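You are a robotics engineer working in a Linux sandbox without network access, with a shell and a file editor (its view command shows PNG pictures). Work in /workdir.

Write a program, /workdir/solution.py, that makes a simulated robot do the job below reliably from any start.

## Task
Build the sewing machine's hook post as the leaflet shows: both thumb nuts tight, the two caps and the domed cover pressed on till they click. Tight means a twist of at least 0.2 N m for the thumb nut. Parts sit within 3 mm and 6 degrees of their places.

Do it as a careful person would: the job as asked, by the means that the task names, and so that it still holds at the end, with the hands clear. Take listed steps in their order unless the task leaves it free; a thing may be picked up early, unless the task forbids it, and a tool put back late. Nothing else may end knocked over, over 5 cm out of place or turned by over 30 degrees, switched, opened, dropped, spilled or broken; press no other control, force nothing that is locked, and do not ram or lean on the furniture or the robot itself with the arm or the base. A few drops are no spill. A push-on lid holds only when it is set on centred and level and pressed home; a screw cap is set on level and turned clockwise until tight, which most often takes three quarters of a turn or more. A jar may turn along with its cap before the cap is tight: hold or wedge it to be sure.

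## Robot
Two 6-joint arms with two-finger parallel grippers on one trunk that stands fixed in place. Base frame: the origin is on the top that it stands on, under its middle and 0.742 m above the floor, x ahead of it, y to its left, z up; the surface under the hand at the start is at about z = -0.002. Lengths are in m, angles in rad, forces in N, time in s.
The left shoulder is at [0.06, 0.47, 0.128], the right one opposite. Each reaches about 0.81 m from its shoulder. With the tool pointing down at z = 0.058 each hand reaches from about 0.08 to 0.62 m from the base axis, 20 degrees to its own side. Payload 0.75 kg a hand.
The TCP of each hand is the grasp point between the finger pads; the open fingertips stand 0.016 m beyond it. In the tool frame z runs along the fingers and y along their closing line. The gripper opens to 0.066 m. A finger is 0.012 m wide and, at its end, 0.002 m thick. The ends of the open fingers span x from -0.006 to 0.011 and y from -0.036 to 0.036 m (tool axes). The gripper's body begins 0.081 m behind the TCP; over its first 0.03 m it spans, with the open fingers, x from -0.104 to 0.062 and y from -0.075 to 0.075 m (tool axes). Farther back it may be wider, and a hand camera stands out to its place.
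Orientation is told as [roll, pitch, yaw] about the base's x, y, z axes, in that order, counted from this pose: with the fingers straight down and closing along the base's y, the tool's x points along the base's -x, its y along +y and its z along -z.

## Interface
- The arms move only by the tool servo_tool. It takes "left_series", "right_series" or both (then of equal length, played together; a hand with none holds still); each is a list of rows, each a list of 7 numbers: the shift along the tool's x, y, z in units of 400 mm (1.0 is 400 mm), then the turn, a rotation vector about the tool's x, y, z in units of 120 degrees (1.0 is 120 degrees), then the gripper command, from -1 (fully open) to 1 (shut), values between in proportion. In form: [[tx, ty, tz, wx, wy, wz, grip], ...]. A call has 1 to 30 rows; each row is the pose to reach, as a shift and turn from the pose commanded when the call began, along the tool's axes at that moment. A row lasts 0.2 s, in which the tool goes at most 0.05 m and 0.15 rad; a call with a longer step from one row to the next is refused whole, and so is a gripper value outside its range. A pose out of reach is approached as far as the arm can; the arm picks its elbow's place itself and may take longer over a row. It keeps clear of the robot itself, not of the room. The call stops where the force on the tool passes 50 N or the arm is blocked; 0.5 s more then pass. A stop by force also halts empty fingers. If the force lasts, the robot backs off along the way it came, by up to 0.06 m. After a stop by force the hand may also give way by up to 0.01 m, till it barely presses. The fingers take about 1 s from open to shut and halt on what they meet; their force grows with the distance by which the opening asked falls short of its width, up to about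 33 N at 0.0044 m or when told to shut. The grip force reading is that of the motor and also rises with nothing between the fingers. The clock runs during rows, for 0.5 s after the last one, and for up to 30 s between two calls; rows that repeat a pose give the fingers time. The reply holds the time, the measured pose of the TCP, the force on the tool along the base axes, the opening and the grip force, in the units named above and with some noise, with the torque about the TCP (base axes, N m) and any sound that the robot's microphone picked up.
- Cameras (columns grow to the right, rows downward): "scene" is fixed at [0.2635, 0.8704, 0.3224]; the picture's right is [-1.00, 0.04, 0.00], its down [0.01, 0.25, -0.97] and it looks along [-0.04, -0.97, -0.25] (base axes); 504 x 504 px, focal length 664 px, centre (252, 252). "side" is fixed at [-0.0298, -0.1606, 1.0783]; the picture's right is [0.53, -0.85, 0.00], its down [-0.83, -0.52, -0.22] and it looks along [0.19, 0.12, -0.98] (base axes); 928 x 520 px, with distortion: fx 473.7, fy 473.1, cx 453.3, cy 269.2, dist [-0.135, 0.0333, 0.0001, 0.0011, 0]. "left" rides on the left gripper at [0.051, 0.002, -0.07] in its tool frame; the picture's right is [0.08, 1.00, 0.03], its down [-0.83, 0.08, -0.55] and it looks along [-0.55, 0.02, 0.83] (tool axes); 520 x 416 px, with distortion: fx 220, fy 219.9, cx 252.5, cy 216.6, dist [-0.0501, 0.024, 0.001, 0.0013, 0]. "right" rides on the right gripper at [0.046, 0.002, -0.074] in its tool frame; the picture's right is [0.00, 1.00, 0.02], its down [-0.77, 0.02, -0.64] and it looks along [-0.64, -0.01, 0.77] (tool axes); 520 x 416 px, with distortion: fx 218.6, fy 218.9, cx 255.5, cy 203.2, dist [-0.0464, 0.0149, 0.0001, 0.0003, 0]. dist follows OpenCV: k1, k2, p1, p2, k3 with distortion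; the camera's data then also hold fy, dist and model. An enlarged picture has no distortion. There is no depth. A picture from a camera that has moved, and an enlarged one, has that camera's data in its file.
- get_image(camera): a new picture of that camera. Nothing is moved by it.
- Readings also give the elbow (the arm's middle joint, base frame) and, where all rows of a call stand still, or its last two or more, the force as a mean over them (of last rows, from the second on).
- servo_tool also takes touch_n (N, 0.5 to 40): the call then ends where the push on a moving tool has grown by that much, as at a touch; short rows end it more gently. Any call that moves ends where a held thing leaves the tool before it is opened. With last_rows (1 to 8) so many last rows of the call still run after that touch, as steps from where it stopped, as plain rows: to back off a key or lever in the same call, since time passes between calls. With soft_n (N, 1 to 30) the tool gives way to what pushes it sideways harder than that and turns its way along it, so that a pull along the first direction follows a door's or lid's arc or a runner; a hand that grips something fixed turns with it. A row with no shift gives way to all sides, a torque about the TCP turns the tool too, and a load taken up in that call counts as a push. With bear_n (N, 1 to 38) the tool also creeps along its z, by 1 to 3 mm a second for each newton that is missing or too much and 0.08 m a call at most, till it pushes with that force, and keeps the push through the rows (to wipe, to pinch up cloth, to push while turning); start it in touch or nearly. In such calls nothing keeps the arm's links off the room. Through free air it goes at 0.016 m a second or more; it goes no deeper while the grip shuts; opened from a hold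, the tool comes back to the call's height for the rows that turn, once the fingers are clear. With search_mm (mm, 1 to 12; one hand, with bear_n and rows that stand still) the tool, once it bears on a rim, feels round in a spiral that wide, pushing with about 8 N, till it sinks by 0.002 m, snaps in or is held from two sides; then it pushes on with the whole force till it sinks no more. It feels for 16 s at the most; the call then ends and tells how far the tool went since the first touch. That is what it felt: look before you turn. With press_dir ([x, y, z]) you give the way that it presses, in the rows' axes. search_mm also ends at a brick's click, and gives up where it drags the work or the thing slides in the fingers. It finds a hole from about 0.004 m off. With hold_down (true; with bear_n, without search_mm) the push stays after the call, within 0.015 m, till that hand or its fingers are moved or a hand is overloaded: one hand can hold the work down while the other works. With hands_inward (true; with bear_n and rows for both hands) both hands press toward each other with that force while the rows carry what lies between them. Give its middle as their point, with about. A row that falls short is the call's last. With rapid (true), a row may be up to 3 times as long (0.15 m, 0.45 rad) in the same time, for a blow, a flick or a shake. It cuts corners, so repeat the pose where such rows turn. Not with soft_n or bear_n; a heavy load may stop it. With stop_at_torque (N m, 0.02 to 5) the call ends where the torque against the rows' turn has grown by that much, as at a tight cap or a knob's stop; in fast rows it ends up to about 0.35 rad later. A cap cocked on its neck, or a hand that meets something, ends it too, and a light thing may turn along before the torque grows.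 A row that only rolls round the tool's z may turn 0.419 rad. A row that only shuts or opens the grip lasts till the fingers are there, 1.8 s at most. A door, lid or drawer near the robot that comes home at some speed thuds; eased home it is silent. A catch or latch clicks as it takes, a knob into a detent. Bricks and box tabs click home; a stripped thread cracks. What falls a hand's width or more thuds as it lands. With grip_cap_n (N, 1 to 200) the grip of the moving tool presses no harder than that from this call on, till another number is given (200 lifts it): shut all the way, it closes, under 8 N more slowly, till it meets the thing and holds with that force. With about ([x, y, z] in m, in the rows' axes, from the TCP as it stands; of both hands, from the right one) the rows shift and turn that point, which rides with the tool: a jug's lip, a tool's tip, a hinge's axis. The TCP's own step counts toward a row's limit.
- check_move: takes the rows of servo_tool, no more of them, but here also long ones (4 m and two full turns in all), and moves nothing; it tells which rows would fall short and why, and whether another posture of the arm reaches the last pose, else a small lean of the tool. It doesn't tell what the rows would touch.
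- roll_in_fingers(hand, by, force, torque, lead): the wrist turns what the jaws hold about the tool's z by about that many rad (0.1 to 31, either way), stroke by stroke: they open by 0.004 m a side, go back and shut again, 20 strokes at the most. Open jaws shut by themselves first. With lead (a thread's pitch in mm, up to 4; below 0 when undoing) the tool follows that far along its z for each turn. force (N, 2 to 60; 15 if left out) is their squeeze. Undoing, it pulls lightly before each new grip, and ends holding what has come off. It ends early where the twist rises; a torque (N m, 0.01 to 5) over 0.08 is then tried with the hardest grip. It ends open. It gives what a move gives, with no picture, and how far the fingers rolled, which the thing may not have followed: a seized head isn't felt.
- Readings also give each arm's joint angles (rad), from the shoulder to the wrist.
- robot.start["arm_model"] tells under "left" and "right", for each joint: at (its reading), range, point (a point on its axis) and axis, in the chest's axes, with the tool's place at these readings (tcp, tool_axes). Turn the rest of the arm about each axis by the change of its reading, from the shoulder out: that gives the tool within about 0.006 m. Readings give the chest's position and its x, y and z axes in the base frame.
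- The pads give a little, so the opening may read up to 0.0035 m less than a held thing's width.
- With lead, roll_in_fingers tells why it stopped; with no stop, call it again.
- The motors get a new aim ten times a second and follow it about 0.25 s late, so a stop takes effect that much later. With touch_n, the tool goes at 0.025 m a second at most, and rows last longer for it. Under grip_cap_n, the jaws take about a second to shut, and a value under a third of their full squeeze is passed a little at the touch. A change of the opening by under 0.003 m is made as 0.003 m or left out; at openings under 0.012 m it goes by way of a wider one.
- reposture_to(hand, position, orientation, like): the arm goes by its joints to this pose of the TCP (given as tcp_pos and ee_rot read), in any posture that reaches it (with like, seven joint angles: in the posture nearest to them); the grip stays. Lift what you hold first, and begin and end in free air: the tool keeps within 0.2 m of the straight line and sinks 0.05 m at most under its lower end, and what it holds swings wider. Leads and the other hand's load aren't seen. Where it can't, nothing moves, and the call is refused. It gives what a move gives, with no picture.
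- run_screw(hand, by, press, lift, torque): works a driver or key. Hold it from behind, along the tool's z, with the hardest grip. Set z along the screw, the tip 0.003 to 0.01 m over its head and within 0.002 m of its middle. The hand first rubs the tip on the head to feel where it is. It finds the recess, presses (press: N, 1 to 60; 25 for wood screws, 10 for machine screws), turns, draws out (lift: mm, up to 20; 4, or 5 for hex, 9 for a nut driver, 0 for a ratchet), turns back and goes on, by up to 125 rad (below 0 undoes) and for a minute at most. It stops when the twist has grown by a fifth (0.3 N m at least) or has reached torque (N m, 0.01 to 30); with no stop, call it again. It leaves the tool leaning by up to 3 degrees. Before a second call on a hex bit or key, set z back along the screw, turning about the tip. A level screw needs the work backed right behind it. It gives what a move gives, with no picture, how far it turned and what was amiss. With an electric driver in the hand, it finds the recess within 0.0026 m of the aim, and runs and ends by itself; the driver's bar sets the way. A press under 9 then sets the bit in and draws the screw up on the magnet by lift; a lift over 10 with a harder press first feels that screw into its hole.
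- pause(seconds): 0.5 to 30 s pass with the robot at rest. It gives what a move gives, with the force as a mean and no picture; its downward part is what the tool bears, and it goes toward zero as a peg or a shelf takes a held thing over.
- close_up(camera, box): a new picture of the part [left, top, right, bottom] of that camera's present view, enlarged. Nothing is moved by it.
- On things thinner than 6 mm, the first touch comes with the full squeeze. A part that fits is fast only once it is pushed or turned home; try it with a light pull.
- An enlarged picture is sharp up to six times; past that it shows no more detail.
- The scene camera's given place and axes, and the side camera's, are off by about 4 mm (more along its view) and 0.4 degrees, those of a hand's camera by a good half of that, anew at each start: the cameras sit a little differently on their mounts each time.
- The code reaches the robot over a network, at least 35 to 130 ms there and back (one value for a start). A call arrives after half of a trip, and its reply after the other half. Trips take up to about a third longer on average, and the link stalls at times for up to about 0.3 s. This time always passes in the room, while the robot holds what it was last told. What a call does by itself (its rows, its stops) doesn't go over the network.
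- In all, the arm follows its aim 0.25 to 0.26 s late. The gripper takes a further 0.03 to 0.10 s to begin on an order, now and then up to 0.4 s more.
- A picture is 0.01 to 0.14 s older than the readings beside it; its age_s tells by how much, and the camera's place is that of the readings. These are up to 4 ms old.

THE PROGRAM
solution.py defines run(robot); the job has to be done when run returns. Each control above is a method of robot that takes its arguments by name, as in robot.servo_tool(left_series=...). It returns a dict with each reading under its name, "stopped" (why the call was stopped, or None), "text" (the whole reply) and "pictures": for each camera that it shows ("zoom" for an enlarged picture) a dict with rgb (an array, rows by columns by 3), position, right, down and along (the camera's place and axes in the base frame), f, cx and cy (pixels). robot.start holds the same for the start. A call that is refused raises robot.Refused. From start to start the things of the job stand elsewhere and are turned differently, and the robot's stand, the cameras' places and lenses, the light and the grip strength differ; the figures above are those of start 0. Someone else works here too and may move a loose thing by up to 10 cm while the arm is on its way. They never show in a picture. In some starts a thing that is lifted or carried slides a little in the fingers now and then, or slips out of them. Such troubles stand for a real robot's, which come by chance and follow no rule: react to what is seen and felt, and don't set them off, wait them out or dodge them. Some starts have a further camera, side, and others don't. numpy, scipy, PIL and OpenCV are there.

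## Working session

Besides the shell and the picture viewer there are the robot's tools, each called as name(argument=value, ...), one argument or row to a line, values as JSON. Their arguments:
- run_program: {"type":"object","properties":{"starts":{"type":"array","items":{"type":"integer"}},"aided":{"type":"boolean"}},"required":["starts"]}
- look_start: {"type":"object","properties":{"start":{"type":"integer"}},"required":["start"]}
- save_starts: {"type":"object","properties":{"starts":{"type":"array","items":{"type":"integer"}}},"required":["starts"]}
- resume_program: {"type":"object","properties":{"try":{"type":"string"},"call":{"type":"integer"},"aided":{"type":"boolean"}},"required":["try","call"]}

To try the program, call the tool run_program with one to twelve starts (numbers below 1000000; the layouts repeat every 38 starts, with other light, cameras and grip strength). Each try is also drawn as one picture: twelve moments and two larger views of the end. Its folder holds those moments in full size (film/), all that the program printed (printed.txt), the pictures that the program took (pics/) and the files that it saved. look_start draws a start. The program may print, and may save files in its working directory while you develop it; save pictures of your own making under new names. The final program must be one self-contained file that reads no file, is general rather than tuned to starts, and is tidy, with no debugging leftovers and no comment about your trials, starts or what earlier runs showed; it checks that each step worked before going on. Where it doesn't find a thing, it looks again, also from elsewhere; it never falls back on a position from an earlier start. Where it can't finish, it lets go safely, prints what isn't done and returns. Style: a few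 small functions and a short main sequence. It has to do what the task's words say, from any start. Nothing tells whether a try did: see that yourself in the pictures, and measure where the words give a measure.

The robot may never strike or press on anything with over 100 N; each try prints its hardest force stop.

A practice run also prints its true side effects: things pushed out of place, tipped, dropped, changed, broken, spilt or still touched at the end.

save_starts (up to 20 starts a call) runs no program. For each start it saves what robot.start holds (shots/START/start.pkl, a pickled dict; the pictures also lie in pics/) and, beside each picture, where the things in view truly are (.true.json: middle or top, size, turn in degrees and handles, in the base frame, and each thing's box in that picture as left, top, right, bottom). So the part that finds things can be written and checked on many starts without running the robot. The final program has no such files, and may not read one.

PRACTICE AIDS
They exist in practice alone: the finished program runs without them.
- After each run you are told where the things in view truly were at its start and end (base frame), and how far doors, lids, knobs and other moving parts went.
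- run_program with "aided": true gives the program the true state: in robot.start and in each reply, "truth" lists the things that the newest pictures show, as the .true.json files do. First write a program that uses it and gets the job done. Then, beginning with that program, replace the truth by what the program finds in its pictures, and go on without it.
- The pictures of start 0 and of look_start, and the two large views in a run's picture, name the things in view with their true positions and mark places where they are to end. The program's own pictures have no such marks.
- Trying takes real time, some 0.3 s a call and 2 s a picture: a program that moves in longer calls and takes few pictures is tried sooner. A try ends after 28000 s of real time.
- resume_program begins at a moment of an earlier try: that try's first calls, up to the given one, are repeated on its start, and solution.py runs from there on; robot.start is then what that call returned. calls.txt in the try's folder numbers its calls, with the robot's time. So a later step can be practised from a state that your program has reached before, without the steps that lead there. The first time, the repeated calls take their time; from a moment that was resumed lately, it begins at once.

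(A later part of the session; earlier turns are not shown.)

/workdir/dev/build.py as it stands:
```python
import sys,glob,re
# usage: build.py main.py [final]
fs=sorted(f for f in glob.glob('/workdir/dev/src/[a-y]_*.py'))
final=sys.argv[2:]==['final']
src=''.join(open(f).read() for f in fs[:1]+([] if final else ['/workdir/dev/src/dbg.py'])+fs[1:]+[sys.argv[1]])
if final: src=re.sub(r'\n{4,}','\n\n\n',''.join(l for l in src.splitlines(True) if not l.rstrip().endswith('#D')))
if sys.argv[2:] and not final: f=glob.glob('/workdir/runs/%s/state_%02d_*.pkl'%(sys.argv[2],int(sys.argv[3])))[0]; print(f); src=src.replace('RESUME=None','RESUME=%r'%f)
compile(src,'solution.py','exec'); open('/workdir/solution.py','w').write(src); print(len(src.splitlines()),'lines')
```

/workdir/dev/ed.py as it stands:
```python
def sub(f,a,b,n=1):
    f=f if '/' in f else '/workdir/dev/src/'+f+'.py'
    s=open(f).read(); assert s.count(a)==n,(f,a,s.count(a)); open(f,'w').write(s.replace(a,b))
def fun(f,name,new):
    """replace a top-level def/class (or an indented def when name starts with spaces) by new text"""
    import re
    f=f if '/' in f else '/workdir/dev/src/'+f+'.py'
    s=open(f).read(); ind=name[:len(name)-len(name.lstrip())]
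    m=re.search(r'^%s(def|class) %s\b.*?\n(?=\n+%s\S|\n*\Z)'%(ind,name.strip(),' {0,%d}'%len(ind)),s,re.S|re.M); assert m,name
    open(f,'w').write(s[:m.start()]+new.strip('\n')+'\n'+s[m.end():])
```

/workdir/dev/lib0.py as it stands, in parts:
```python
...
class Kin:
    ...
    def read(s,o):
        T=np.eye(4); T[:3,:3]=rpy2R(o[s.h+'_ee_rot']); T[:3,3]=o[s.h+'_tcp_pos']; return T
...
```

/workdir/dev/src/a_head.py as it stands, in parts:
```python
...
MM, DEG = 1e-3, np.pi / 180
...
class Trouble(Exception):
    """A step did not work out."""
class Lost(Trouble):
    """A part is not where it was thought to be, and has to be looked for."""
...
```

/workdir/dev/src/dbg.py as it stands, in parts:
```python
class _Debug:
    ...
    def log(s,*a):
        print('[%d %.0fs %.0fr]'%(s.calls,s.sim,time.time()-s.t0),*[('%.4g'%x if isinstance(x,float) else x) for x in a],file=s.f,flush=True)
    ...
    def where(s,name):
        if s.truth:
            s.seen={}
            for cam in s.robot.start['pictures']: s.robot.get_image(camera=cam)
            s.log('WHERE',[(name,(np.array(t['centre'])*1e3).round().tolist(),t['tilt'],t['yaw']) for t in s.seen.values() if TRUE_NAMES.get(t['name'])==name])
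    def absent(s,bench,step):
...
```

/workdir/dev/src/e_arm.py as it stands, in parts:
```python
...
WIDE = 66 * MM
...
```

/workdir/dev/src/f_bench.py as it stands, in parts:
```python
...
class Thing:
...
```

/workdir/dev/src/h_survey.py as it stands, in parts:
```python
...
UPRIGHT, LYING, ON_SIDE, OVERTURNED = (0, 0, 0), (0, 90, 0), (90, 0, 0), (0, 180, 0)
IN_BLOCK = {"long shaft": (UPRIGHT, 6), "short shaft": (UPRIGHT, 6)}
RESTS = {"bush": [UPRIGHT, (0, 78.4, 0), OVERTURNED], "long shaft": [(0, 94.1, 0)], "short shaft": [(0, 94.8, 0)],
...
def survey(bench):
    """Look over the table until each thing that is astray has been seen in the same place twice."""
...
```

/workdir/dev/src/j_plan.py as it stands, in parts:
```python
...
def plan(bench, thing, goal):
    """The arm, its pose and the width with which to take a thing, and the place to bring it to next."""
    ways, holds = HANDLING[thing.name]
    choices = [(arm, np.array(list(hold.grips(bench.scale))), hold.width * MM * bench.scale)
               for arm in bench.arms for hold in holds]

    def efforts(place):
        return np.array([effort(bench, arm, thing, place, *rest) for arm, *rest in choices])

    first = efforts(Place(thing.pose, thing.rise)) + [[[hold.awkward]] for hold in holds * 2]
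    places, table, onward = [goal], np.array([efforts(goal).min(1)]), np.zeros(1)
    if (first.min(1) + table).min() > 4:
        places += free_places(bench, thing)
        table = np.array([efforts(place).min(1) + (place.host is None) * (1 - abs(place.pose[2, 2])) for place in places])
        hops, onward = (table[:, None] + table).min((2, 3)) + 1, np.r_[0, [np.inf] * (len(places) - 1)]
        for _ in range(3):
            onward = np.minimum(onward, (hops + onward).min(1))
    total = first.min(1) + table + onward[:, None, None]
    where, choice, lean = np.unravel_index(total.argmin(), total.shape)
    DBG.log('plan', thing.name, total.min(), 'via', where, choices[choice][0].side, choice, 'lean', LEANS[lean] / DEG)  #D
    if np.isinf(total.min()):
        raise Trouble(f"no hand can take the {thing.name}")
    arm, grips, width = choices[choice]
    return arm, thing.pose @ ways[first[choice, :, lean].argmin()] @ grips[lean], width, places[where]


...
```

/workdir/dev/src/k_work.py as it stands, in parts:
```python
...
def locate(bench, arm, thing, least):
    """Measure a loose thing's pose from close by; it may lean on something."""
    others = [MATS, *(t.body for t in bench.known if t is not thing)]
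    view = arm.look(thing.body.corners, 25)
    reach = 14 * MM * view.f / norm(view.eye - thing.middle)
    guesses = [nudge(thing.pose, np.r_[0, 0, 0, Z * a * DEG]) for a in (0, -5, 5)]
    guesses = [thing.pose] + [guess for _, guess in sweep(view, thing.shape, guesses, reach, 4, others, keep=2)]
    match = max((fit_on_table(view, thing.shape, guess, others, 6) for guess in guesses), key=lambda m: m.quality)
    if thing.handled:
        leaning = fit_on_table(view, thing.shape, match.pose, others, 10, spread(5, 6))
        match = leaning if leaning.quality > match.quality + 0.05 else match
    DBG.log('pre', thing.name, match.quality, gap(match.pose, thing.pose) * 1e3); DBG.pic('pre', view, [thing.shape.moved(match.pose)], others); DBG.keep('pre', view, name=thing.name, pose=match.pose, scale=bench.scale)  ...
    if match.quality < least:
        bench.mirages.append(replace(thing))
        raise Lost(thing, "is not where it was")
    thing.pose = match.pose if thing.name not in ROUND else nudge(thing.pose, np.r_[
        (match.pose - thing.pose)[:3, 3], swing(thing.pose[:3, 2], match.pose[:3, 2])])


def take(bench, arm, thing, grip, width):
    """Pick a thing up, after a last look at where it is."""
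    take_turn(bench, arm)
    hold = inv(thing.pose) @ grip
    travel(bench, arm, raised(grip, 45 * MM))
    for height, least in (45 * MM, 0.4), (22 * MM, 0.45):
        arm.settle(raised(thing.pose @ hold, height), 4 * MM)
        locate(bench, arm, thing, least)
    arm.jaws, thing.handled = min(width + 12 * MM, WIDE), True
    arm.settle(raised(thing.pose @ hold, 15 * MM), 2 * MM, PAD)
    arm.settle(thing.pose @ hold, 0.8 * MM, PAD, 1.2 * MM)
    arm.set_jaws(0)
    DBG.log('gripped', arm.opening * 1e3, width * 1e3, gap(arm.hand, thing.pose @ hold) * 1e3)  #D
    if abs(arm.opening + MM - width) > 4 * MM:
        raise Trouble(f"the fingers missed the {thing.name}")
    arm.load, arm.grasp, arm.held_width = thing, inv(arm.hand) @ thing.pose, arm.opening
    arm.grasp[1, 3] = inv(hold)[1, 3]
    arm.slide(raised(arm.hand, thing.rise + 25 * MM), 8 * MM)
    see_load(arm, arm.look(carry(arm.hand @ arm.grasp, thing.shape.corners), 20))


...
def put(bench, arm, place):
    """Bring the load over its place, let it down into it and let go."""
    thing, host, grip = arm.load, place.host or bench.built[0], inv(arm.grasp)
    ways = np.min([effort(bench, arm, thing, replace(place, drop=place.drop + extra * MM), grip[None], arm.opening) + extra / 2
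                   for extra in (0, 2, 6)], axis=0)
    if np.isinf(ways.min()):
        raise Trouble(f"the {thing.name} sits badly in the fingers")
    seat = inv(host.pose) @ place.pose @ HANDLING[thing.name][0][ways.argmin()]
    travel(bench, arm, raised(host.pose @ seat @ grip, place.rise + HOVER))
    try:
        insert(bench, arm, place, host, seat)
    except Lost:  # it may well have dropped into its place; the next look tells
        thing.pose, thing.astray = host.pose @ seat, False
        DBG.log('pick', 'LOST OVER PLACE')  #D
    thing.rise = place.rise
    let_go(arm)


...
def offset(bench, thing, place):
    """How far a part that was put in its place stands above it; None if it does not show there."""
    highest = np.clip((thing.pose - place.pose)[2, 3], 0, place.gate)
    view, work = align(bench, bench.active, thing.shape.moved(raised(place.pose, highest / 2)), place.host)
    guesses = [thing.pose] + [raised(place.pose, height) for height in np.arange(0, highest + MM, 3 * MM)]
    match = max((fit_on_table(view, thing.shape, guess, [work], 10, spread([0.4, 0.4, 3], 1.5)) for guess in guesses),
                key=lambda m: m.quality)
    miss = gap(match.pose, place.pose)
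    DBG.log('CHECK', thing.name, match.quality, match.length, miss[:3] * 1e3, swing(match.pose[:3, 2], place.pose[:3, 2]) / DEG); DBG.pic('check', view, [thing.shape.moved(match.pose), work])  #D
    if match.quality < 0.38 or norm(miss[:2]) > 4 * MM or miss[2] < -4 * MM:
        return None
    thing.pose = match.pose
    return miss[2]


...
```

```bash
cd /workdir && cat > dev/qs <<'E'
#!/usr/bin/env python3
# qs TAG runglob: quality stats by part
import sys,re,glob,collections,numpy as np
D=collections.defaultdict(list)
for f in [f for g in sys.argv[2:] for f in glob.glob(f'/workdir/runs/{g}/log.txt')]:
    ab=False
    for l in open(f):
        if 'ABSENT' in l: ab=True
        m=re.match(r'\[.*?\] %s ([a-z ]+) ([\d.e-]+) (?:[\d.e+]+ )?\[\s*(\S+)\s+(\S+)\s+([-\d.e+]+)'%sys.argv[1],l)
        if m: D[m[1]+' ABSENT'*ab].append([float(x) for x in m.groups()[1:]]); ab=False
for k,v in sorted(D.items()):
    v=np.array(v); print('%-20s n=%3d q'%(k,len(v)),np.percentile(v[:,0],[0,10,50,100]).round(2),'xy',np.hypot(v[:,1],v[:,2]).max().round(1),'z',np.percentile(v[:,3],[0,50,100]).round(1))
E
chmod +x dev/qs; dev/qs CHECK '02[679]_*'
```

```text
bearing              n= 18 q [0.76 0.8  0.85 0.91] xy 1.4 z [ 1.   2.7 11.7]
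bobbin               n=  4 q [0.71 0.73 0.77 0.79] xy 1.3 z [-1.2 -0.8 -0.4]
bobbin ABSENT        n=  1 q [0.62 0.62 0.62 0.62] xy 1.0 z [-5.2 -5.2 -5.2]
bobbin cap           n=  6 q [0.21 0.21 0.42 0.84] xy 5.4 z [-3.3  0.4  6.4]
bobbin cap ABSENT    n=  1 q [0.25 0.25 0.25 0.25] xy 0.3 z [0.6 0.6 0.6]
bush                 n= 16 q [0.66 0.7  0.76 0.85] xy 1.0 z [-0.5  0.1  0.6]
column               n=  7 q [0.71 0.73 0.77 0.81] xy 2.0 z [-1.6 -0.9 -0.2]
dome                 n=  1 q [0.78 0.78 0.78 0.78] xy 0.2 z [2.1 2.1 2.1]
head plate           n=  7 q [0.64 0.66 0.68 0.82] xy 1.5 z [-1.8 -0.3  0. ]
hook                 n=  8 q [0.2  0.23 0.53 0.81] xy 1.1 z [-0.4  1.   6.4]
hook ABSENT          n=  1 q [0.18 0.18 0.18 0.18] xy 0.3 z [-5.6 -5.6 -5.6]
long shaft           n=  8 q [0.54 0.6  0.72 0.87] xy 1.0 z [-5.4  1.1  1.4]
needle cap           n=  1 q [0.84 0.84 0.84 0.84] xy 0.3 z [-2.2 -2.2 -2.2]
nut                  n=139 q [0.23 0.55 0.6  0.71] xy 1.4 z [-3.7  1.8  7.3]
short shaft          n=  8 q [0.   0.43 0.65 0.72] xy 0.9 z [-2.4 -0.3  1.1]
wheel                n=  2 q [0.4  0.44 0.6  0.79] xy 1.9 z [-0.5  1.1  2.6]
wheel ABSENT         n=  1 q [0.48 0.48 0.48 0.48] xy 0.6 z [-0.5 -0.5 -0.5]
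```

```bash
cd /workdir && python3 - <<'E'
exec(open('dev/ed.py').read())
sub('h_survey','"short shaft": (UPRIGHT, 6)}','"short shaft": (UPRIGHT, 6), "wheel": (LYING, 6.3)}')
sub('k_work','thing.pose, thing.astray = host.pose @ seat, False','thing.pose = host.pose @ seat')
sub('k_work','if match.quality < 0.38 or','if match.quality < (0.55 if thing.astray else 0.38) or')
sub('k_work','''    thing.pose = match.pose
    return miss[2]''','''    thing.pose, thing.astray = match.pose, False
    return miss[2]''')
sub('k_work','arm.jaws, thing.handled = min(width + 12 * MM, WIDE), True','arm.jaws, thing.handled, thing.astray = min(width + 12 * MM, WIDE), True, False')
sub('j_plan','''raise Trouble(f"no hand can take the {thing.name}")''','''bench.mirages.append(replace(thing))
        raise Lost(thing, "seems to lie where no hand can take it")''')
sub('dbg',"for cam in s.robot.start['pictures']: s.robot.get_image(camera=cam)\n            s.log('WHERE'","""for cam in 'scene','side','left','right':
                try: s.robot.get_image(camera=cam)
                except s.robot.Refused: pass
            s.log('WHERE'""")
E
python3 dev/build.py dev/m_main.py
```

```text
1722 lines
```

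run_program(
  starts=[4,15,32,11,6,9,13,20,24,30],
  aided=true,
)

```text
start 4: the program did not end by itself; ended at 215 s after 180 calls; force stops 0; side effects: none; picture: runs/030_start4/film.png
truly, at the start (base frame, m): flanged bush middle [0.358, 0.288, 0.008], turned -118.0 degrees; short feed shaft middle [0.306, 0.22, 0.073], turned 4.0 degrees; flanged bush middle [0.337, -0.256, 0.008], turned 6.0 degrees; long hook shaft middle [0.289, 0.304, 0.083], turned 137.0 degrees; post column middle [0.452, -0.351, 0.056], turned -173.0 degrees; head plate middle [-0.052, -0.194, 0.01], turned -26.0 degrees; ball bearing middle [0.351, -0.127, -0.002], turned -151.0 degrees; rotary hook middle [0.14, -0.05, 0.008], turned -180.0 degrees; green bobbin middle [0.037, 0.072, 0.0], turned 92.0 degrees; feed wheel middle [0.22, 0.128, 0.014], turned -88.0 degrees; thumb nut middle [0.161, 0.035, 0.007], turned 54.0 degrees; thumb nut middle [0.408, -0.034, 0.007], turned 64.0 degrees; bobbin cap middle [0.192, -0.215, -0.001], turned -74.0 degrees; needle plate cap middle [0.407, -0.146, 0.002], turned -161.0 degrees; domed cover middle [0.115, -0.206, 0.016], turned -145.0 degrees; leaflet middle [0.524, 0.032, 0.12], turned -80.0 degrees
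truly, at the end (base frame, m): flanged bush middle [0.358, 0.288, 0.008], turned -118.0 degrees; short feed shaft middle [0.306, 0.22, 0.073], turned 4.0 degrees; flanged bush middle [0.337, -0.256, 0.008], turned 6.0 degrees; long hook shaft middle [0.289, 0.304, 0.083], turned 137.0 degrees; post column middle [0.452, -0.351, 0.056], turned -173.0 degrees; head plate middle [-0.052, -0.194, 0.01], turned -26.0 degrees; ball bearing middle [0.351, -0.127, -0.002], turned -151.0 degrees; rotary hook middle [0.14, -0.05, 0.008], turned -180.0 degrees; green bobbin middle [0.037, 0.072, 0.0], turned 92.0 degrees; feed wheel middle [0.22, 0.128, 0.014], turned -88.0 degrees; thumb nut middle [0.161, 0.035, 0.007], turned 54.0 degrees; thumb nut middle [0.408, -0.034, 0.007], turned 64.0 degrees; bobbin cap middle [0.192, -0.215, -0.001], turned -74.0 degrees; needle plate cap middle [0.407, -0.146, 0.002], turned -161.0 degrees; domed cover middle [0.115, -0.206, 0.016], turned -145.0 degrees; leaflet middle [0.524, 0.032, 0.12], turned -80.0 degrees

start 15: the program ran to its end; ended at 2228 s after 1323 calls; force stops 2, the hardest at 54 N; side effects: none; picture: runs/030_start15/film.png
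truly, at the start (base frame, m): flanged bush middle [0.157, 0.368, 0.006], turned 32.0 degrees; short feed shaft middle [0.398, 0.437, 0.07], turned -153.0 degrees; flanged bush middle [0.31, 0.396, 0.006], turned 168.0 degrees; long hook shaft middle [0.398, 0.352, 0.08], turned -133.0 degrees; post column middle [0.089, -0.16, 0.053], turned -179.0 degrees; head plate middle [0.536, -0.248, 0.008], turned 153.0 degrees; ball bearing middle [0.335, -0.065, -0.005], turned 88.0 degrees; rotary hook middle [0.205, 0.02, 0.006], turned -45.0 degrees; green bobbin middle [0.269, 0.085, -0.002], turned 40.0 degrees; feed wheel middle [0.415, 0.212, 0.012], turned 92.0 degrees; thumb nut middle [0.101, 0.259, 0.005], turned 73.0 degrees; thumb nut middle [0.502, 0.393, 0.005], turned -69.0 degrees; bobbin cap middle [0.22, 0.171, -0.003], turned 140.0 degrees; needle plate cap middle [0.439, -0.24, -0.001], turned -32.0 degrees; domed cover middle [0.337, -0.154, 0.014], turned 130.0 degrees; shaft block middle [0.398, 0.394, 0.008], turned -90.0 degrees
truly, at the end (base frame, m): post column middle [0.335, 0.096, 0.083], turned -81.0 degrees; head plate middle [0.335, 0.096, 0.153], turned -81.0 degrees; ball bearing middle [0.338, 0.076, 0.158], turned 52.0 degrees; feed wheel middle [0.332, 0.119, 0.171], turned 99.0 degrees; thumb nut middle [0.348, 0.009, 0.043], turned 82.0 degrees; thumb nut middle [0.322, 0.182, 0.043], turned -94.0 degrees; needle plate cap middle [0.331, 0.119, 0.177], turned -82.0 degrees; domed cover middle [0.338, 0.076, 0.182], turned -96.0 degrees; shaft block middle [0.396, 0.394, 0.008], turned -88.0 degrees; slotted block middle [0.411, 0.216, -0.001], turned -88.0 degrees
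the hand was stopped short

start 32: the program ran to its end; ended at 2863 s after 2356 calls; force stops 0; side effects: none; picture: runs/030_start32/film.png
truly, at the start (base frame, m): flanged bush middle [0.287, 0.275, 0.006], turned -110.0 degrees; short feed shaft middle [0.323, 0.218, 0.065], turned 139.0 degrees; flanged bush middle [0.136, 0.163, 0.006], turned 90.0 degrees; long hook shaft middle [0.339, 0.142, 0.074], turned 118.0 degrees; post column middle [0.267, -0.317, 0.049], turned -70.0 degrees; head plate middle [0.36, -0.119, 0.007], turned -103.0 degrees; ball bearing middle [0.212, -0.555, -0.004], turned -81.0 degrees; rotary hook middle [-0.019, 0.364, 0.006], turned 130.0 degrees; green bobbin middle [0.192, 0.309, -0.002], turned -111.0 degrees; feed wheel middle [0.189, 0.129, 0.011], turned 99.0 degrees; thumb nut middle [0.324, 0.035, 0.005], turned -122.0 degrees; thumb nut middle [0.081, 0.139, 0.005], turned 113.0 degrees; bobbin cap middle [0.456, -0.395, -0.003], turned -112.0 degrees; needle plate cap middle [0.139, -0.269, 0.0], turned 80.0 degrees; domed cover middle [0.142, -0.023, 0.013], turned -148.0 degrees; leaflet middle [0.517, -0.008, 0.122], turned -78.0 degrees
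truly, at the end (base frame, m): post column middle [0.251, -0.044, 0.076], turned 100.0 degrees; head plate middle [0.251, -0.044, 0.14], turned -80.0 degrees; feed wheel middle [0.248, -0.022, 0.157], turned 99.0 degrees; thumb nut middle [0.265, -0.123, 0.04], turned -98.0 degrees; thumb nut middle [0.237, 0.034, 0.04], turned -168.0 degrees; needle plate cap middle [0.248, -0.023, 0.162], turned -80.0 degrees; domed cover middle [0.255, -0.062, 0.167], turned -50.0 degrees; shaft block middle [0.325, 0.184, 0.007], turned -78.0 degrees
the bearing seems to lie where no hand can take it
the bearing is not where it was
the bearing is not where it was
the bearing seems to lie where no hand can take it
the hand was stopped short
the arm was stopped on its way
the wheel seems to lie where no hand can take it

start 11: the program ran to its end; ended at 1884 s after 1140 calls; force stops 0; side effects: none; picture: runs/030_start11/film.png
truly, at the start (base frame, m): flanged bush middle [0.085, 0.33, 0.012], turned 135.0 degrees; short feed shaft middle [0.344, -0.154, 0.072], turned -123.0 degrees; flanged bush middle [0.06, 0.134, 0.012], turned 178.0 degrees; long hook shaft middle [0.346, -0.233, 0.081], turned 150.0 degrees; post column middle [0.282, 0.281, 0.056], turned 110.0 degrees; head plate middle [0.198, 0.171, 0.014], turned 109.0 degrees; ball bearing middle [0.165, -0.323, 0.002], turned -147.0 degrees; rotary hook middle [0.027, 0.183, 0.012], turned -156.0 degrees; green bobbin middle [0.184, -0.238, 0.004], turned -180.0 degrees; feed wheel middle [0.313, 0.022, 0.017], turned 87.0 degrees; thumb nut middle [0.126, -0.058, 0.011], turned -28.0 degrees; thumb nut middle [0.045, 0.258, 0.011], turned -146.0 degrees; bobbin cap middle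 [0.202, -0.362, 0.003], turned 54.0 degrees; needle plate cap middle [0.314, 0.117, 0.006], turned 97.0 degrees; domed cover middle [0.108, -0.146, 0.019], turned -153.0 degrees; slotted block middle [0.315, 0.022, 0.006], turned -94.0 degrees
truly, at the end (base frame, m): short feed shaft middle [0.213, 0.017, 0.079], turned -71.0 degrees; long hook shaft middle [0.216, -0.02, 0.088], turned -175.0 degrees; post column middle [0.215, -0.001, 0.083], turned 95.0 degrees; head plate middle [0.215, -0.001, 0.149], turned -85.0 degrees; feed wheel middle [0.213, 0.021, 0.166], turned 95.0 degrees; thumb nut middle [0.222, -0.083, 0.047], turned 151.0 degrees; thumb nut middle [0.208, 0.079, 0.047], turned -131.0 degrees; needle plate cap middle [0.213, 0.021, 0.171], turned 95.0 degrees; domed cover middle [0.217, -0.02, 0.176], turned -71.0 degrees; shaft block middle [0.341, -0.197, 0.014], turned 90.0 degrees

start 6: the program did not end by itself; ended at 369 s after 343 calls; force stops 0; side effects: none; picture: runs/030_start6/film.png
truly, at the start (base frame, m): flanged bush middle [0.198, 0.105, 0.005], turned -167.0 degrees; short feed shaft middle [0.417, -0.274, 0.065], turned -140.0 degrees; flanged bush middle [0.179, -0.016, 0.005], turned -178.0 degrees; long hook shaft middle [0.339, -0.269, 0.074], turned 166.0 degrees; post column middle [0.366, 0.26, 0.049], turned -98.0 degrees; head plate middle [0.174, -0.283, 0.007], turned 22.0 degrees; ball bearing middle [0.361, -0.128, -0.005], turned 24.0 degrees; rotary hook middle [0.096, -0.291, 0.005], turned -53.0 degrees; green bobbin middle [0.245, 0.52, -0.003], turned -177.0 degrees; feed wheel middle [0.183, 0.267, 0.01], turned 78.0 degrees; thumb nut middle [0.27, 0.428, 0.004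], turned 33.0 degrees; thumb nut middle [0.064, 0.213, 0.004], turned 55.0 degrees; bobbin cap middle [0.323, -0.011, -0.004], turned 150.0 degrees; needle plate cap middle [-0.047, -0.095, -0.001], turned -116.0 degrees; domed cover middle [0.113, -0.008, 0.013], turned -26.0 degrees; leaflet middle [0.529, 0.088, 0.13], turned -92.0 degrees
truly, at the end (base frame, m): flanged bush middle [0.198, 0.105, 0.005], turned -167.0 degrees; short feed shaft middle [0.417, -0.274, 0.065], turned -140.0 degrees; flanged bush middle [0.179, -0.016, 0.005], turned -178.0 degrees; long hook shaft middle [0.339, -0.269, 0.074], turned 166.0 degrees; post column middle [0.366, 0.26, 0.049], turned -98.0 degrees; head plate middle [0.174, -0.283, 0.007], turned 22.0 degrees; ball bearing middle [0.361, -0.128, -0.005], turned 24.0 degrees; rotary hook middle [0.096, -0.291, 0.005], turned -53.0 degrees; green bobbin middle [0.245, 0.52, -0.003], turned -177.0 degrees; feed wheel middle [0.183, 0.267, 0.01], turned 78.0 degrees; thumb nut middle [0.27, 0.428, 0.004], turned 33.0 degrees; thumb nut middle [0.064, 0.213, 0.004], turned 55.0 degrees; bobbin cap middle [0.323, -0.011, -0.004], turned 150.0 degrees; needle plate cap middle [-0.047, -0.095, -0.001], turned -116.0 degrees; domed cover middle [0.113, -0.008, 0.013], turned -26.0 degrees; slotted block middle [0.185, 0.266, -0.001], turned -102.0 degrees

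start 9: the program ran to its end; ended at 2080 s after 1254 calls; force stops 0; side effects: none; picture: runs/030_start9/film.png
truly, at the start (base frame, m): flanged bush middle [0.095, -0.226, 0.011], turned 13.0 degrees; short feed shaft middle [0.377, -0.333, 0.071], turned -99.0 degrees; flanged bush middle [0.566, 0.339, 0.011], turned -61.0 degrees; long hook shaft middle [0.347, -0.26, 0.08], turned -173.0 degrees; post column middle [0.446, 0.17, 0.055], turned -110.0 degrees; head plate middle [0.384, -0.091, 0.013], turned 97.0 degrees; ball bearing middle [0.216, 0.025, 0.001], turned 153.0 degrees; rotary hook middle [0.23, 0.119, 0.011], turned -107.0 degrees; green bobbin middle [0.103, -0.11, 0.003], turned 164.0 degrees; feed wheel middle [0.227, 0.181, 0.016], turned 81.0 degrees; thumb nut middle [0.206, -0.066, 0.01], turned -50.0 degrees; thumb nut middle [0.157, 0.108, 0.01], turned -120.0 degrees; bobbin cap middle [0.256, -0.248, 0.002], turned -131.0 degrees; needle plate cap middle [0.188, 0.343, 0.005], turned 113.0 degrees; domed cover middle [0.292, -0.159, 0.019], turned 159.0 degrees; shaft block middle [0.362, -0.296, 0.013], turned 112.0 degrees
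truly, at the end (base frame, m): post column middle [0.327, 0.035, 0.082], turned 83.0 degrees; head plate middle [0.326, 0.035, 0.148], turned -97.0 degrees; feed wheel middle [0.329, 0.057, 0.165], turned -97.0 degrees; thumb nut middle [0.316, -0.044, 0.046], turned -61.0 degrees; thumb nut middle [0.337, 0.116, 0.046], turned -109.0 degrees; needle plate cap middle [0.329, 0.057, 0.17], turned -97.0 degrees; domed cover middle [0.324, 0.017, 0.175], turned -15.0 degrees; shaft block middle [0.358, -0.299, 0.013], turned 112.0 degrees; slotted block middle [0.226, 0.186, 0.005], turned -98.0 degrees
the column has slipped out of the fingers
the fingers missed the bobbin cap
the bobbin cap is not where it was
the dome has slipped out of the fingers

start 13: the program did not end by itself; ended at 1598 s after 1243 calls; force stops 1, the hardest at 50 N; side effects: none; picture: runs/030_start13/film.png
truly, at the start (base frame, m): flanged bush middle [0.417, 0.436, 0.008], turned 38.0 degrees; short feed shaft middle [0.512, -0.333, 0.07], turned -53.0 degrees; flanged bush middle [0.092, 0.08, 0.008], turned 21.0 degrees; long hook shaft middle [0.432, -0.311, 0.079], turned -98.0 degrees; post column middle [0.348, 0.305, 0.053], turned -92.0 degrees; head plate middle [0.222, 0.287, 0.009], turned 105.0 degrees; ball bearing middle [0.17, -0.179, -0.003], turned -73.0 degrees; rotary hook middle [0.244, -0.15, 0.008], turned -139.0 degrees; green bobbin middle [0.103, -0.256, -0.001], turned 13.0 degrees; feed wheel middle [0.376, -0.128, 0.013], turned 18.0 degrees; thumb nut middle [0.334, 0.036, 0.007], turned -23.0 degrees; thumb nut middle [0.412, 0.361, 0.007], turned 58.0 degrees; bobbin cap middle [0.193, 0.141, -0.002], turned -20.0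 degrees; needle plate cap middle [0.196, -0.264, 0.001], turned -106.0 degrees; domed cover middle [0.019, -0.255, 0.015], turned 58.0 degrees; slotted block middle [0.377, -0.13, 0.001], turned -162.0 degrees
truly, at the end (base frame, m): short feed shaft middle [0.271, 0.088, 0.077], turned 58.0 degrees; long hook shaft middle [0.273, 0.049, 0.087], turned -19.0 degrees; post column middle [0.271, 0.068, 0.082], turned -86.0 degrees; head plate middle [0.222, 0.287, 0.009], turned 105.0 degrees; ball bearing middle [0.17, -0.179, -0.003], turned -73.0 degrees; rotary hook middle [0.244, -0.15, 0.008], turned -139.0 degrees; green bobbin middle [0.103, -0.256, -0.001], turned 13.0 degrees; feed wheel middle [0.376, -0.128, 0.013], turned 18.0 degrees; thumb nut middle [0.277, -0.016, 0.051], turned 125.0 degrees; thumb nut middle [0.412, 0.361, 0.007], turned 58.0 degrees; bobbin cap middle [0.193, 0.141, -0.002], turned -20.0 degrees; needle plate cap middle [0.196, -0.264, 0.001], turned -106.0 degrees; domed cover middle [0.019, -0.255, 0.015], turned 58.0 degrees; shaft block middle [0.466, -0.325, 0.009], turned 165.0 degrees
the nut does not go in
the hand was stopped short
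the nut has slipped out of the fingers

start 20: the program ran to its end; ended at 2268 s after 1730 calls; force stops 0; side effects: none; picture: runs/030_start20/film.png
truly, at the start (base frame, m): flanged bush middle [0.211, -0.226, 0.007], turned -10.0 degrees; short feed shaft middle [0.413, 0.286, 0.064], turned -38.0 degrees; flanged bush middle [0.252, 0.14, 0.007], turned 111.0 degrees; long hook shaft middle [0.412, 0.211, 0.073], turned 98.0 degrees; post column middle [0.423, -0.195, 0.048], turned 86.0 degrees; head plate middle [0.13, -0.325, 0.008], turned 7.0 degrees; ball bearing middle [0.275, -0.261, -0.002], turned -52.0 degrees; rotary hook middle [0.334, 0.362, 0.007], turned -19.0 degrees; green bobbin middle [0.147, 0.235, 0.0], turned -35.0 degrees; feed wheel middle [0.185, -0.067, 0.012], turned 35.0 degrees; thumb nut middle [0.172, 0.065, 0.006], turned 18.0 degrees; thumb nut middle [0.07, 0.106, 0.006], turned -111.0 degrees; bobbin cap middle [0.271, -0.56, -0.001], turned -69.0 degrees; needle plate cap middle [0.192, -0.391, 0.001], turned -139.0 degrees; domed cover middle [0.419, -0.015, 0.014], turned -59.0 degrees; shaft block middle [0.413, 0.249, 0.008], turned -91.0 degrees
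truly, at the end (base frame, m): post column middle [0.305, -0.047, 0.075], turned 89.0 degrees; head plate middle [0.305, -0.047, 0.137], turned -91.0 degrees; rotary hook middle [0.304, -0.064, 0.158], turned 10.0 degrees; green bobbin middle [0.304, -0.064, 0.16], turned -111.0 degrees; feed wheel middle [0.185, -0.067, 0.012], turned 35.0 degrees; thumb nut middle [0.304, -0.124, 0.04], turned 79.0 degrees; thumb nut middle [0.307, 0.031, 0.04], turned -151.0 degrees; bobbin cap middle [0.271, -0.56, -0.001], turned -69.0 degrees; needle plate cap middle [0.192, -0.391, 0.001], turned -139.0 degrees; domed cover middle [0.419, -0.015, 0.014], turned -59.0 degrees; shaft block middle [0.408, 0.252, 0.008], turned -92.0 degrees
the nut is not where it was
the bobbin cap is not where it was
the bobbin cap is not where it was
the bobbin cap seems to lie where no hand can take it
not found: bobbin cap
the bobbin cap could not be fitted; not done: bobbin cap, wheel, needle cap, dome

start 24: the program ran to its end; ended at 2214 s after 1331 calls; force stops 0; side effects: none; picture: runs/030_start24/film.png
truly, at the start (base frame, m): flanged bush middle [0.442, 0.154, 0.006], turned 157.0 degrees; short feed shaft middle [0.444, -0.211, 0.063], turned 71.0 degrees; flanged bush middle [0.302, -0.033, 0.006], turned 18.0 degrees; long hook shaft middle [0.369, -0.2, 0.072], turned 38.0 degrees; post column middle [0.373, 0.407, 0.047], turned 77.0 degrees; head plate middle [0.25, -0.067, 0.007], turned -32.0 degrees; ball bearing middle [0.403, 0.0, -0.004], turned -74.0 degrees; rotary hook middle [0.214, 0.25, 0.006], turned 64.0 degrees; green bobbin middle [0.492, -0.036, -0.002], turned -70.0 degrees; feed wheel middle [0.355, -0.095, 0.011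], turned 142.0 degrees; thumb nut middle [0.351, 0.582, 0.005], turned 122.0 degrees; thumb nut middle [0.273, 0.222, 0.005], turned -45.0 degrees; bobbin cap middle [0.113, -0.201, -0.003], turned 8.0 degrees; needle plate cap middle [0.29, 0.435, 0.0], turned 6.0 degrees; domed cover middle [0.181, 0.093, 0.013], turned -8.0 degrees; slotted block middle [0.356, -0.093, 0.0], turned -38.0 degrees
truly, at the end (base frame, m): post column middle [0.328, 0.121, 0.074], turned -88.0 degrees; head plate middle [0.328, 0.12, 0.137], turned -88.0 degrees; feed wheel middle [0.327, 0.141, 0.153], turned -89.0 degrees; thumb nut middle [0.326, 0.199, 0.039], turned 144.0 degrees; thumb nut middle [0.33, 0.044, 0.039], turned -40.0 degrees; needle plate cap middle [0.327, 0.141, 0.158], turned 92.0 degrees; domed cover middle [0.328, 0.103, 0.162], turned 92.0 degrees; shaft block middle [0.403, -0.209, 0.007], turned -9.0 degrees; leaflet middle [0.568, 0.249, 0.117], turned -88.0 degrees
the bush is not where it was
the dome is not where it was

start 30: the program ran to its end; ended at 2098 s after 1246 calls; force stops 0; side effects: none; picture: runs/030_start30/film.png
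truly, at the start (base frame, m): flanged bush middle [0.573, 0.271, 0.011], turned -172.0 degrees; short feed shaft middle [0.39, 0.217, 0.075], turned 61.0 degrees; flanged bush middle [0.26, 0.012, 0.011], turned -84.0 degrees; long hook shaft middle [0.375, 0.301, 0.085], turned -129.0 degrees; post column middle [0.595, -0.292, 0.058], turned -1.0 degrees; head plate middle [0.404, -0.319, 0.012], turned -65.0 degrees; ball bearing middle [0.445, -0.198, 0.0], turned -142.0 degrees; rotary hook middle [0.437, 0.122, 0.011], turned -127.0 degrees; green bobbin middle [0.259, -0.166, 0.002], turned -83.0 degrees; feed wheel middle [0.247, 0.108, 0.016], turned 99.0 degrees; thumb nut middle [0.261, -0.236, 0.01], turned 157.0 degrees; thumb nut middle [0.271, 0.233, 0.01], turned 176.0 degrees; bobbin cap middle [0.279, -0.038, 0.001], turned -144.0 degrees; needle plate cap middle [0.241, 0.192, 0.004], turned 38.0 degrees; domed cover middle [0.252, -0.37, 0.019], turned 156.0 degrees; shaft block middle [0.382, 0.259, 0.012], turned -79.0 degrees
truly, at the end (base frame, m): flanged bush middle [0.353, -0.015, 0.021], turned -145.0 degrees; short feed shaft middle [0.353, -0.015, 0.083], turned -12.0 degrees; flanged bush middle [0.36, -0.055, 0.021], turned -148.0 degrees; long hook shaft middle [0.36, -0.055, 0.093], turned 154.0 degrees; post column middle [0.357, -0.035, 0.088], turned 99.0 degrees; head plate middle [0.356, -0.035, 0.158], turned -80.0 degrees; ball bearing middle [0.36, -0.055, 0.163], turned -174.0 degrees; rotary hook middle [0.36, -0.055, 0.181], turned -105.0 degrees; feed wheel middle [0.352, -0.012, 0.177], turned 100.0 degrees; thumb nut middle [0.371, -0.121, 0.048], turned -107.0 degrees; thumb nut middle [0.342, 0.051, 0.048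], turned -135.0 degrees; bobbin cap middle [0.36, -0.055, 0.196], turned -104.0 degrees; needle plate cap middle [0.352, -0.012, 0.182], turned 100.0 degrees; domed cover middle [0.36, -0.055, 0.188], turned -97.0 degrees; shaft block middle [0.376, 0.264, 0.012], turned -79.0 degrees
```

```bash
cd /workdir; for s in 4 6 13; do echo == $s; tail -3 runs/030_start$s/printed.txt; grep -a 'pano' runs/030_start$s/log.txt | tail -22 | cut -c1-110 | tr '\n' ' '; echo; tail -2 runs/030_start$s/log.txt | cut -c1-200; tail -1 runs/030_start$s/calls.txt | cut -c1-200; stat -c '%y' runs/030_start$s/log.txt runs/030_start$s/pano1.png; done; for s in 15 32 11 9 20 24 30; do echo $s $(stat -c '%y' runs/030_start$s/pano1.png runs/030_start$s/log.txt | cut -c12-19) $(tail -1 runs/030_start$s/log.txt); done; free -m; dmesg 2>/dev/null | tail -5; cat /sys/fs/cgroup/memory.events /sys/fs/cgroup/memory.max 2>/dev/null
```

```text
== 4
[53 90s 155r] pano 1 missing 17  [64 110s 214r] pano 2 missing 7  [77 134s 264r] pano 3 missing 2 ['long shaft', 'dome'] [90 154s 293r] pano 4 missing 1 ['long shaft'] [101 161s 305r] pano 5 missing 1 ['long shaft'] [112 166s 313r] pano 6 missing 1 ['long shaft'] [123 171s 323r] pano 7 missing 1 ['long shaft'] [134 176s 339r] pano 8 missing 1 ['long shaft'] [146 188s 353r] pano 9 missing 1 ['long shaft'] [158 200s 372r] pano 10 missing 1 ['long shaft'] [169 208s 382r] pano 11 missing 1 ['long shaft'] 
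[158 200s 372r] pano 10 missing 1 ['long shaft']
[169 208s 382r] pano 11 missing 1 ['long shaft']
180 215.4 s close_up
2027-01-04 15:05:29.342666269 +0000
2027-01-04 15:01:41.678656667 +0000
== 6
[89 149s 309r] pano 4 missing 5  [102 167s 329r] pano 5 missing 2 ['head plate', 'wheel'] [113 177s 346r] pano 6 missing 1 ['wheel'] [124 183s 354r] pano 7 missing 1 ['wheel'] [135 188s 362r] pano 8 missing 1 ['wheel'] [146 192s 421r] pano 9 missing 1 ['wheel'] [158 210s 433r] pano 10 missing 1 ['wheel'] [170 220s 444r] pano 11 missing 1 ['wheel'] [181 226s 451r] pano 12 missing 1 ['wheel'] [192 231s 458r] pano 13 missing 1 ['wheel'] [204 238s 466r] pano 14 missing 1 ['wheel'] [216 247s 483r] pano 15 missing 4 ['bush', 'nut', 'bobbin', 'wheel'] [227 262s 497r] pano 16 missing 1 ['wheel'] [240 278s 508r] pano 17 missing 1 ['wheel'] [253 292s 518r] pano 18 missing 1 ['wheel'] [265 299s 525r] pano 19 missing 1 ['wheel'] [277 308s 532r] pano 20 missing 1 ['wheel'] [288 313s 539r] pano 21 missing 1 ['wheel'] [303 333s 551r] pano 22 missing 1 ['wheel'] [317 348s 561r] pano 23 missing 1 ['wheel'] [330 360s 571r] pano 24 missing 1 ['wheel'] [341 364s 576r] pano 25 missing 1 ['wheel'] 
[330 360s 571r] pano 24 missing 1 ['wheel']
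[341 364s 576r] pano 25 missing 1 ['wheel']
343 369.3 s close_up
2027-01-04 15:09:07.030675451 +0000
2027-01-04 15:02:08.494657798 +0000
== 13
the nut does not go in
the hand was stopped short
the nut has slipped out of the fingers
[980 1362s 1308r] pano 34 missing 1 ['nut'] [991 1367s 1314r] pano 35 missing 1 ['nut'] [1003 1377s 1322r] pano 36 missing 1 ['nut'] [1014 1382s 1328r] pano 37 missing 1 ['nut'] [1028 1399s 1339r] pano 38 missing 1 ['nut'] [1041 1411s 1347r] pano 39 missing 1 ['nut'] [1052 1418s 1354r] pano 40 missing 1 ['nut'] [1064 1427s 1361r] pano 41 missing 1 ['nut'] [1078 1441s 1371r] pano 42 missing 1 ['nut'] [1089 1446s 1386r] pano 43 missing 5  [1102 1468s 1401r] pano 44 missing 3 ['nut', 'nut', 'bearing'] [1115 1482s 1414r] pano 45 missing 2 ['nut', 'bearing'] [1128 1496s 1424r] pano 46 missing 2 ['nut', 'bearing'] [1141 1510s 1434r] pano 47 missing 2 ['nut', 'bearing'] [1155 1525s 1444r] pano 48 missing 1 ['nut'] [1168 1539s 1453r] pano 49 missing 1 ['nut'] [1181 1550s 1461r] pano 50 missing 1 ['nut'] [1192 1555s 1467r] pano 51 missing 1 ['nut'] [1204 1564s 1474r] pano 52 missing 1 ['nut'] [1215 1569s 1480r] pano 53 missing 1 ['nut'] [1228 1581s 1488r] pano 54 missing 1 ['nut'] [1240 1589s 1495r] pano 55 missing 1 ['nut'] 
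[1241 1595s 1497r]     l 16  [506.4 472.2 251.6] F [-9.1 -2.3 -2.5] T [0.09, 0.17, -0.19] w 66.1 0 stops so far: 1, the hardest at 50 N
[1242 1597s 1497r]     l 8  [553.5 511.3 249.8] F [-9.38 -4.03 -2.64] T [0.04, 0.14, -0.17] w 66.1 0.2 stops so far: 1, the hardest at 50 N
1243 1597.5 s close_up
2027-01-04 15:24:04.601155256 +0000
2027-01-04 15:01:42.754656712 +0000
15 15:01:58 15:35:55 [1323 2228s 2198r] END
32 15:02:00 15:47:35 [2356 2862s 2895r] END
11 15:00:59 15:30:52 [1140 1883s 1905r] END
9 15:02:01 15:33:31 [1254 2079s 2052r] END
20 15:01:16 15:34:49 [1730 2268s 2143r] END
24 15:01:51 15:34:28 [1331 2214s 2108r] END
30 15:02:04 15:34:51 [1246 2098s 2119r] END
               total        used        free      shared  buff/cache   available
Mem:            3984         358        3223          13         643        3626
Swap:              0           0           0
```

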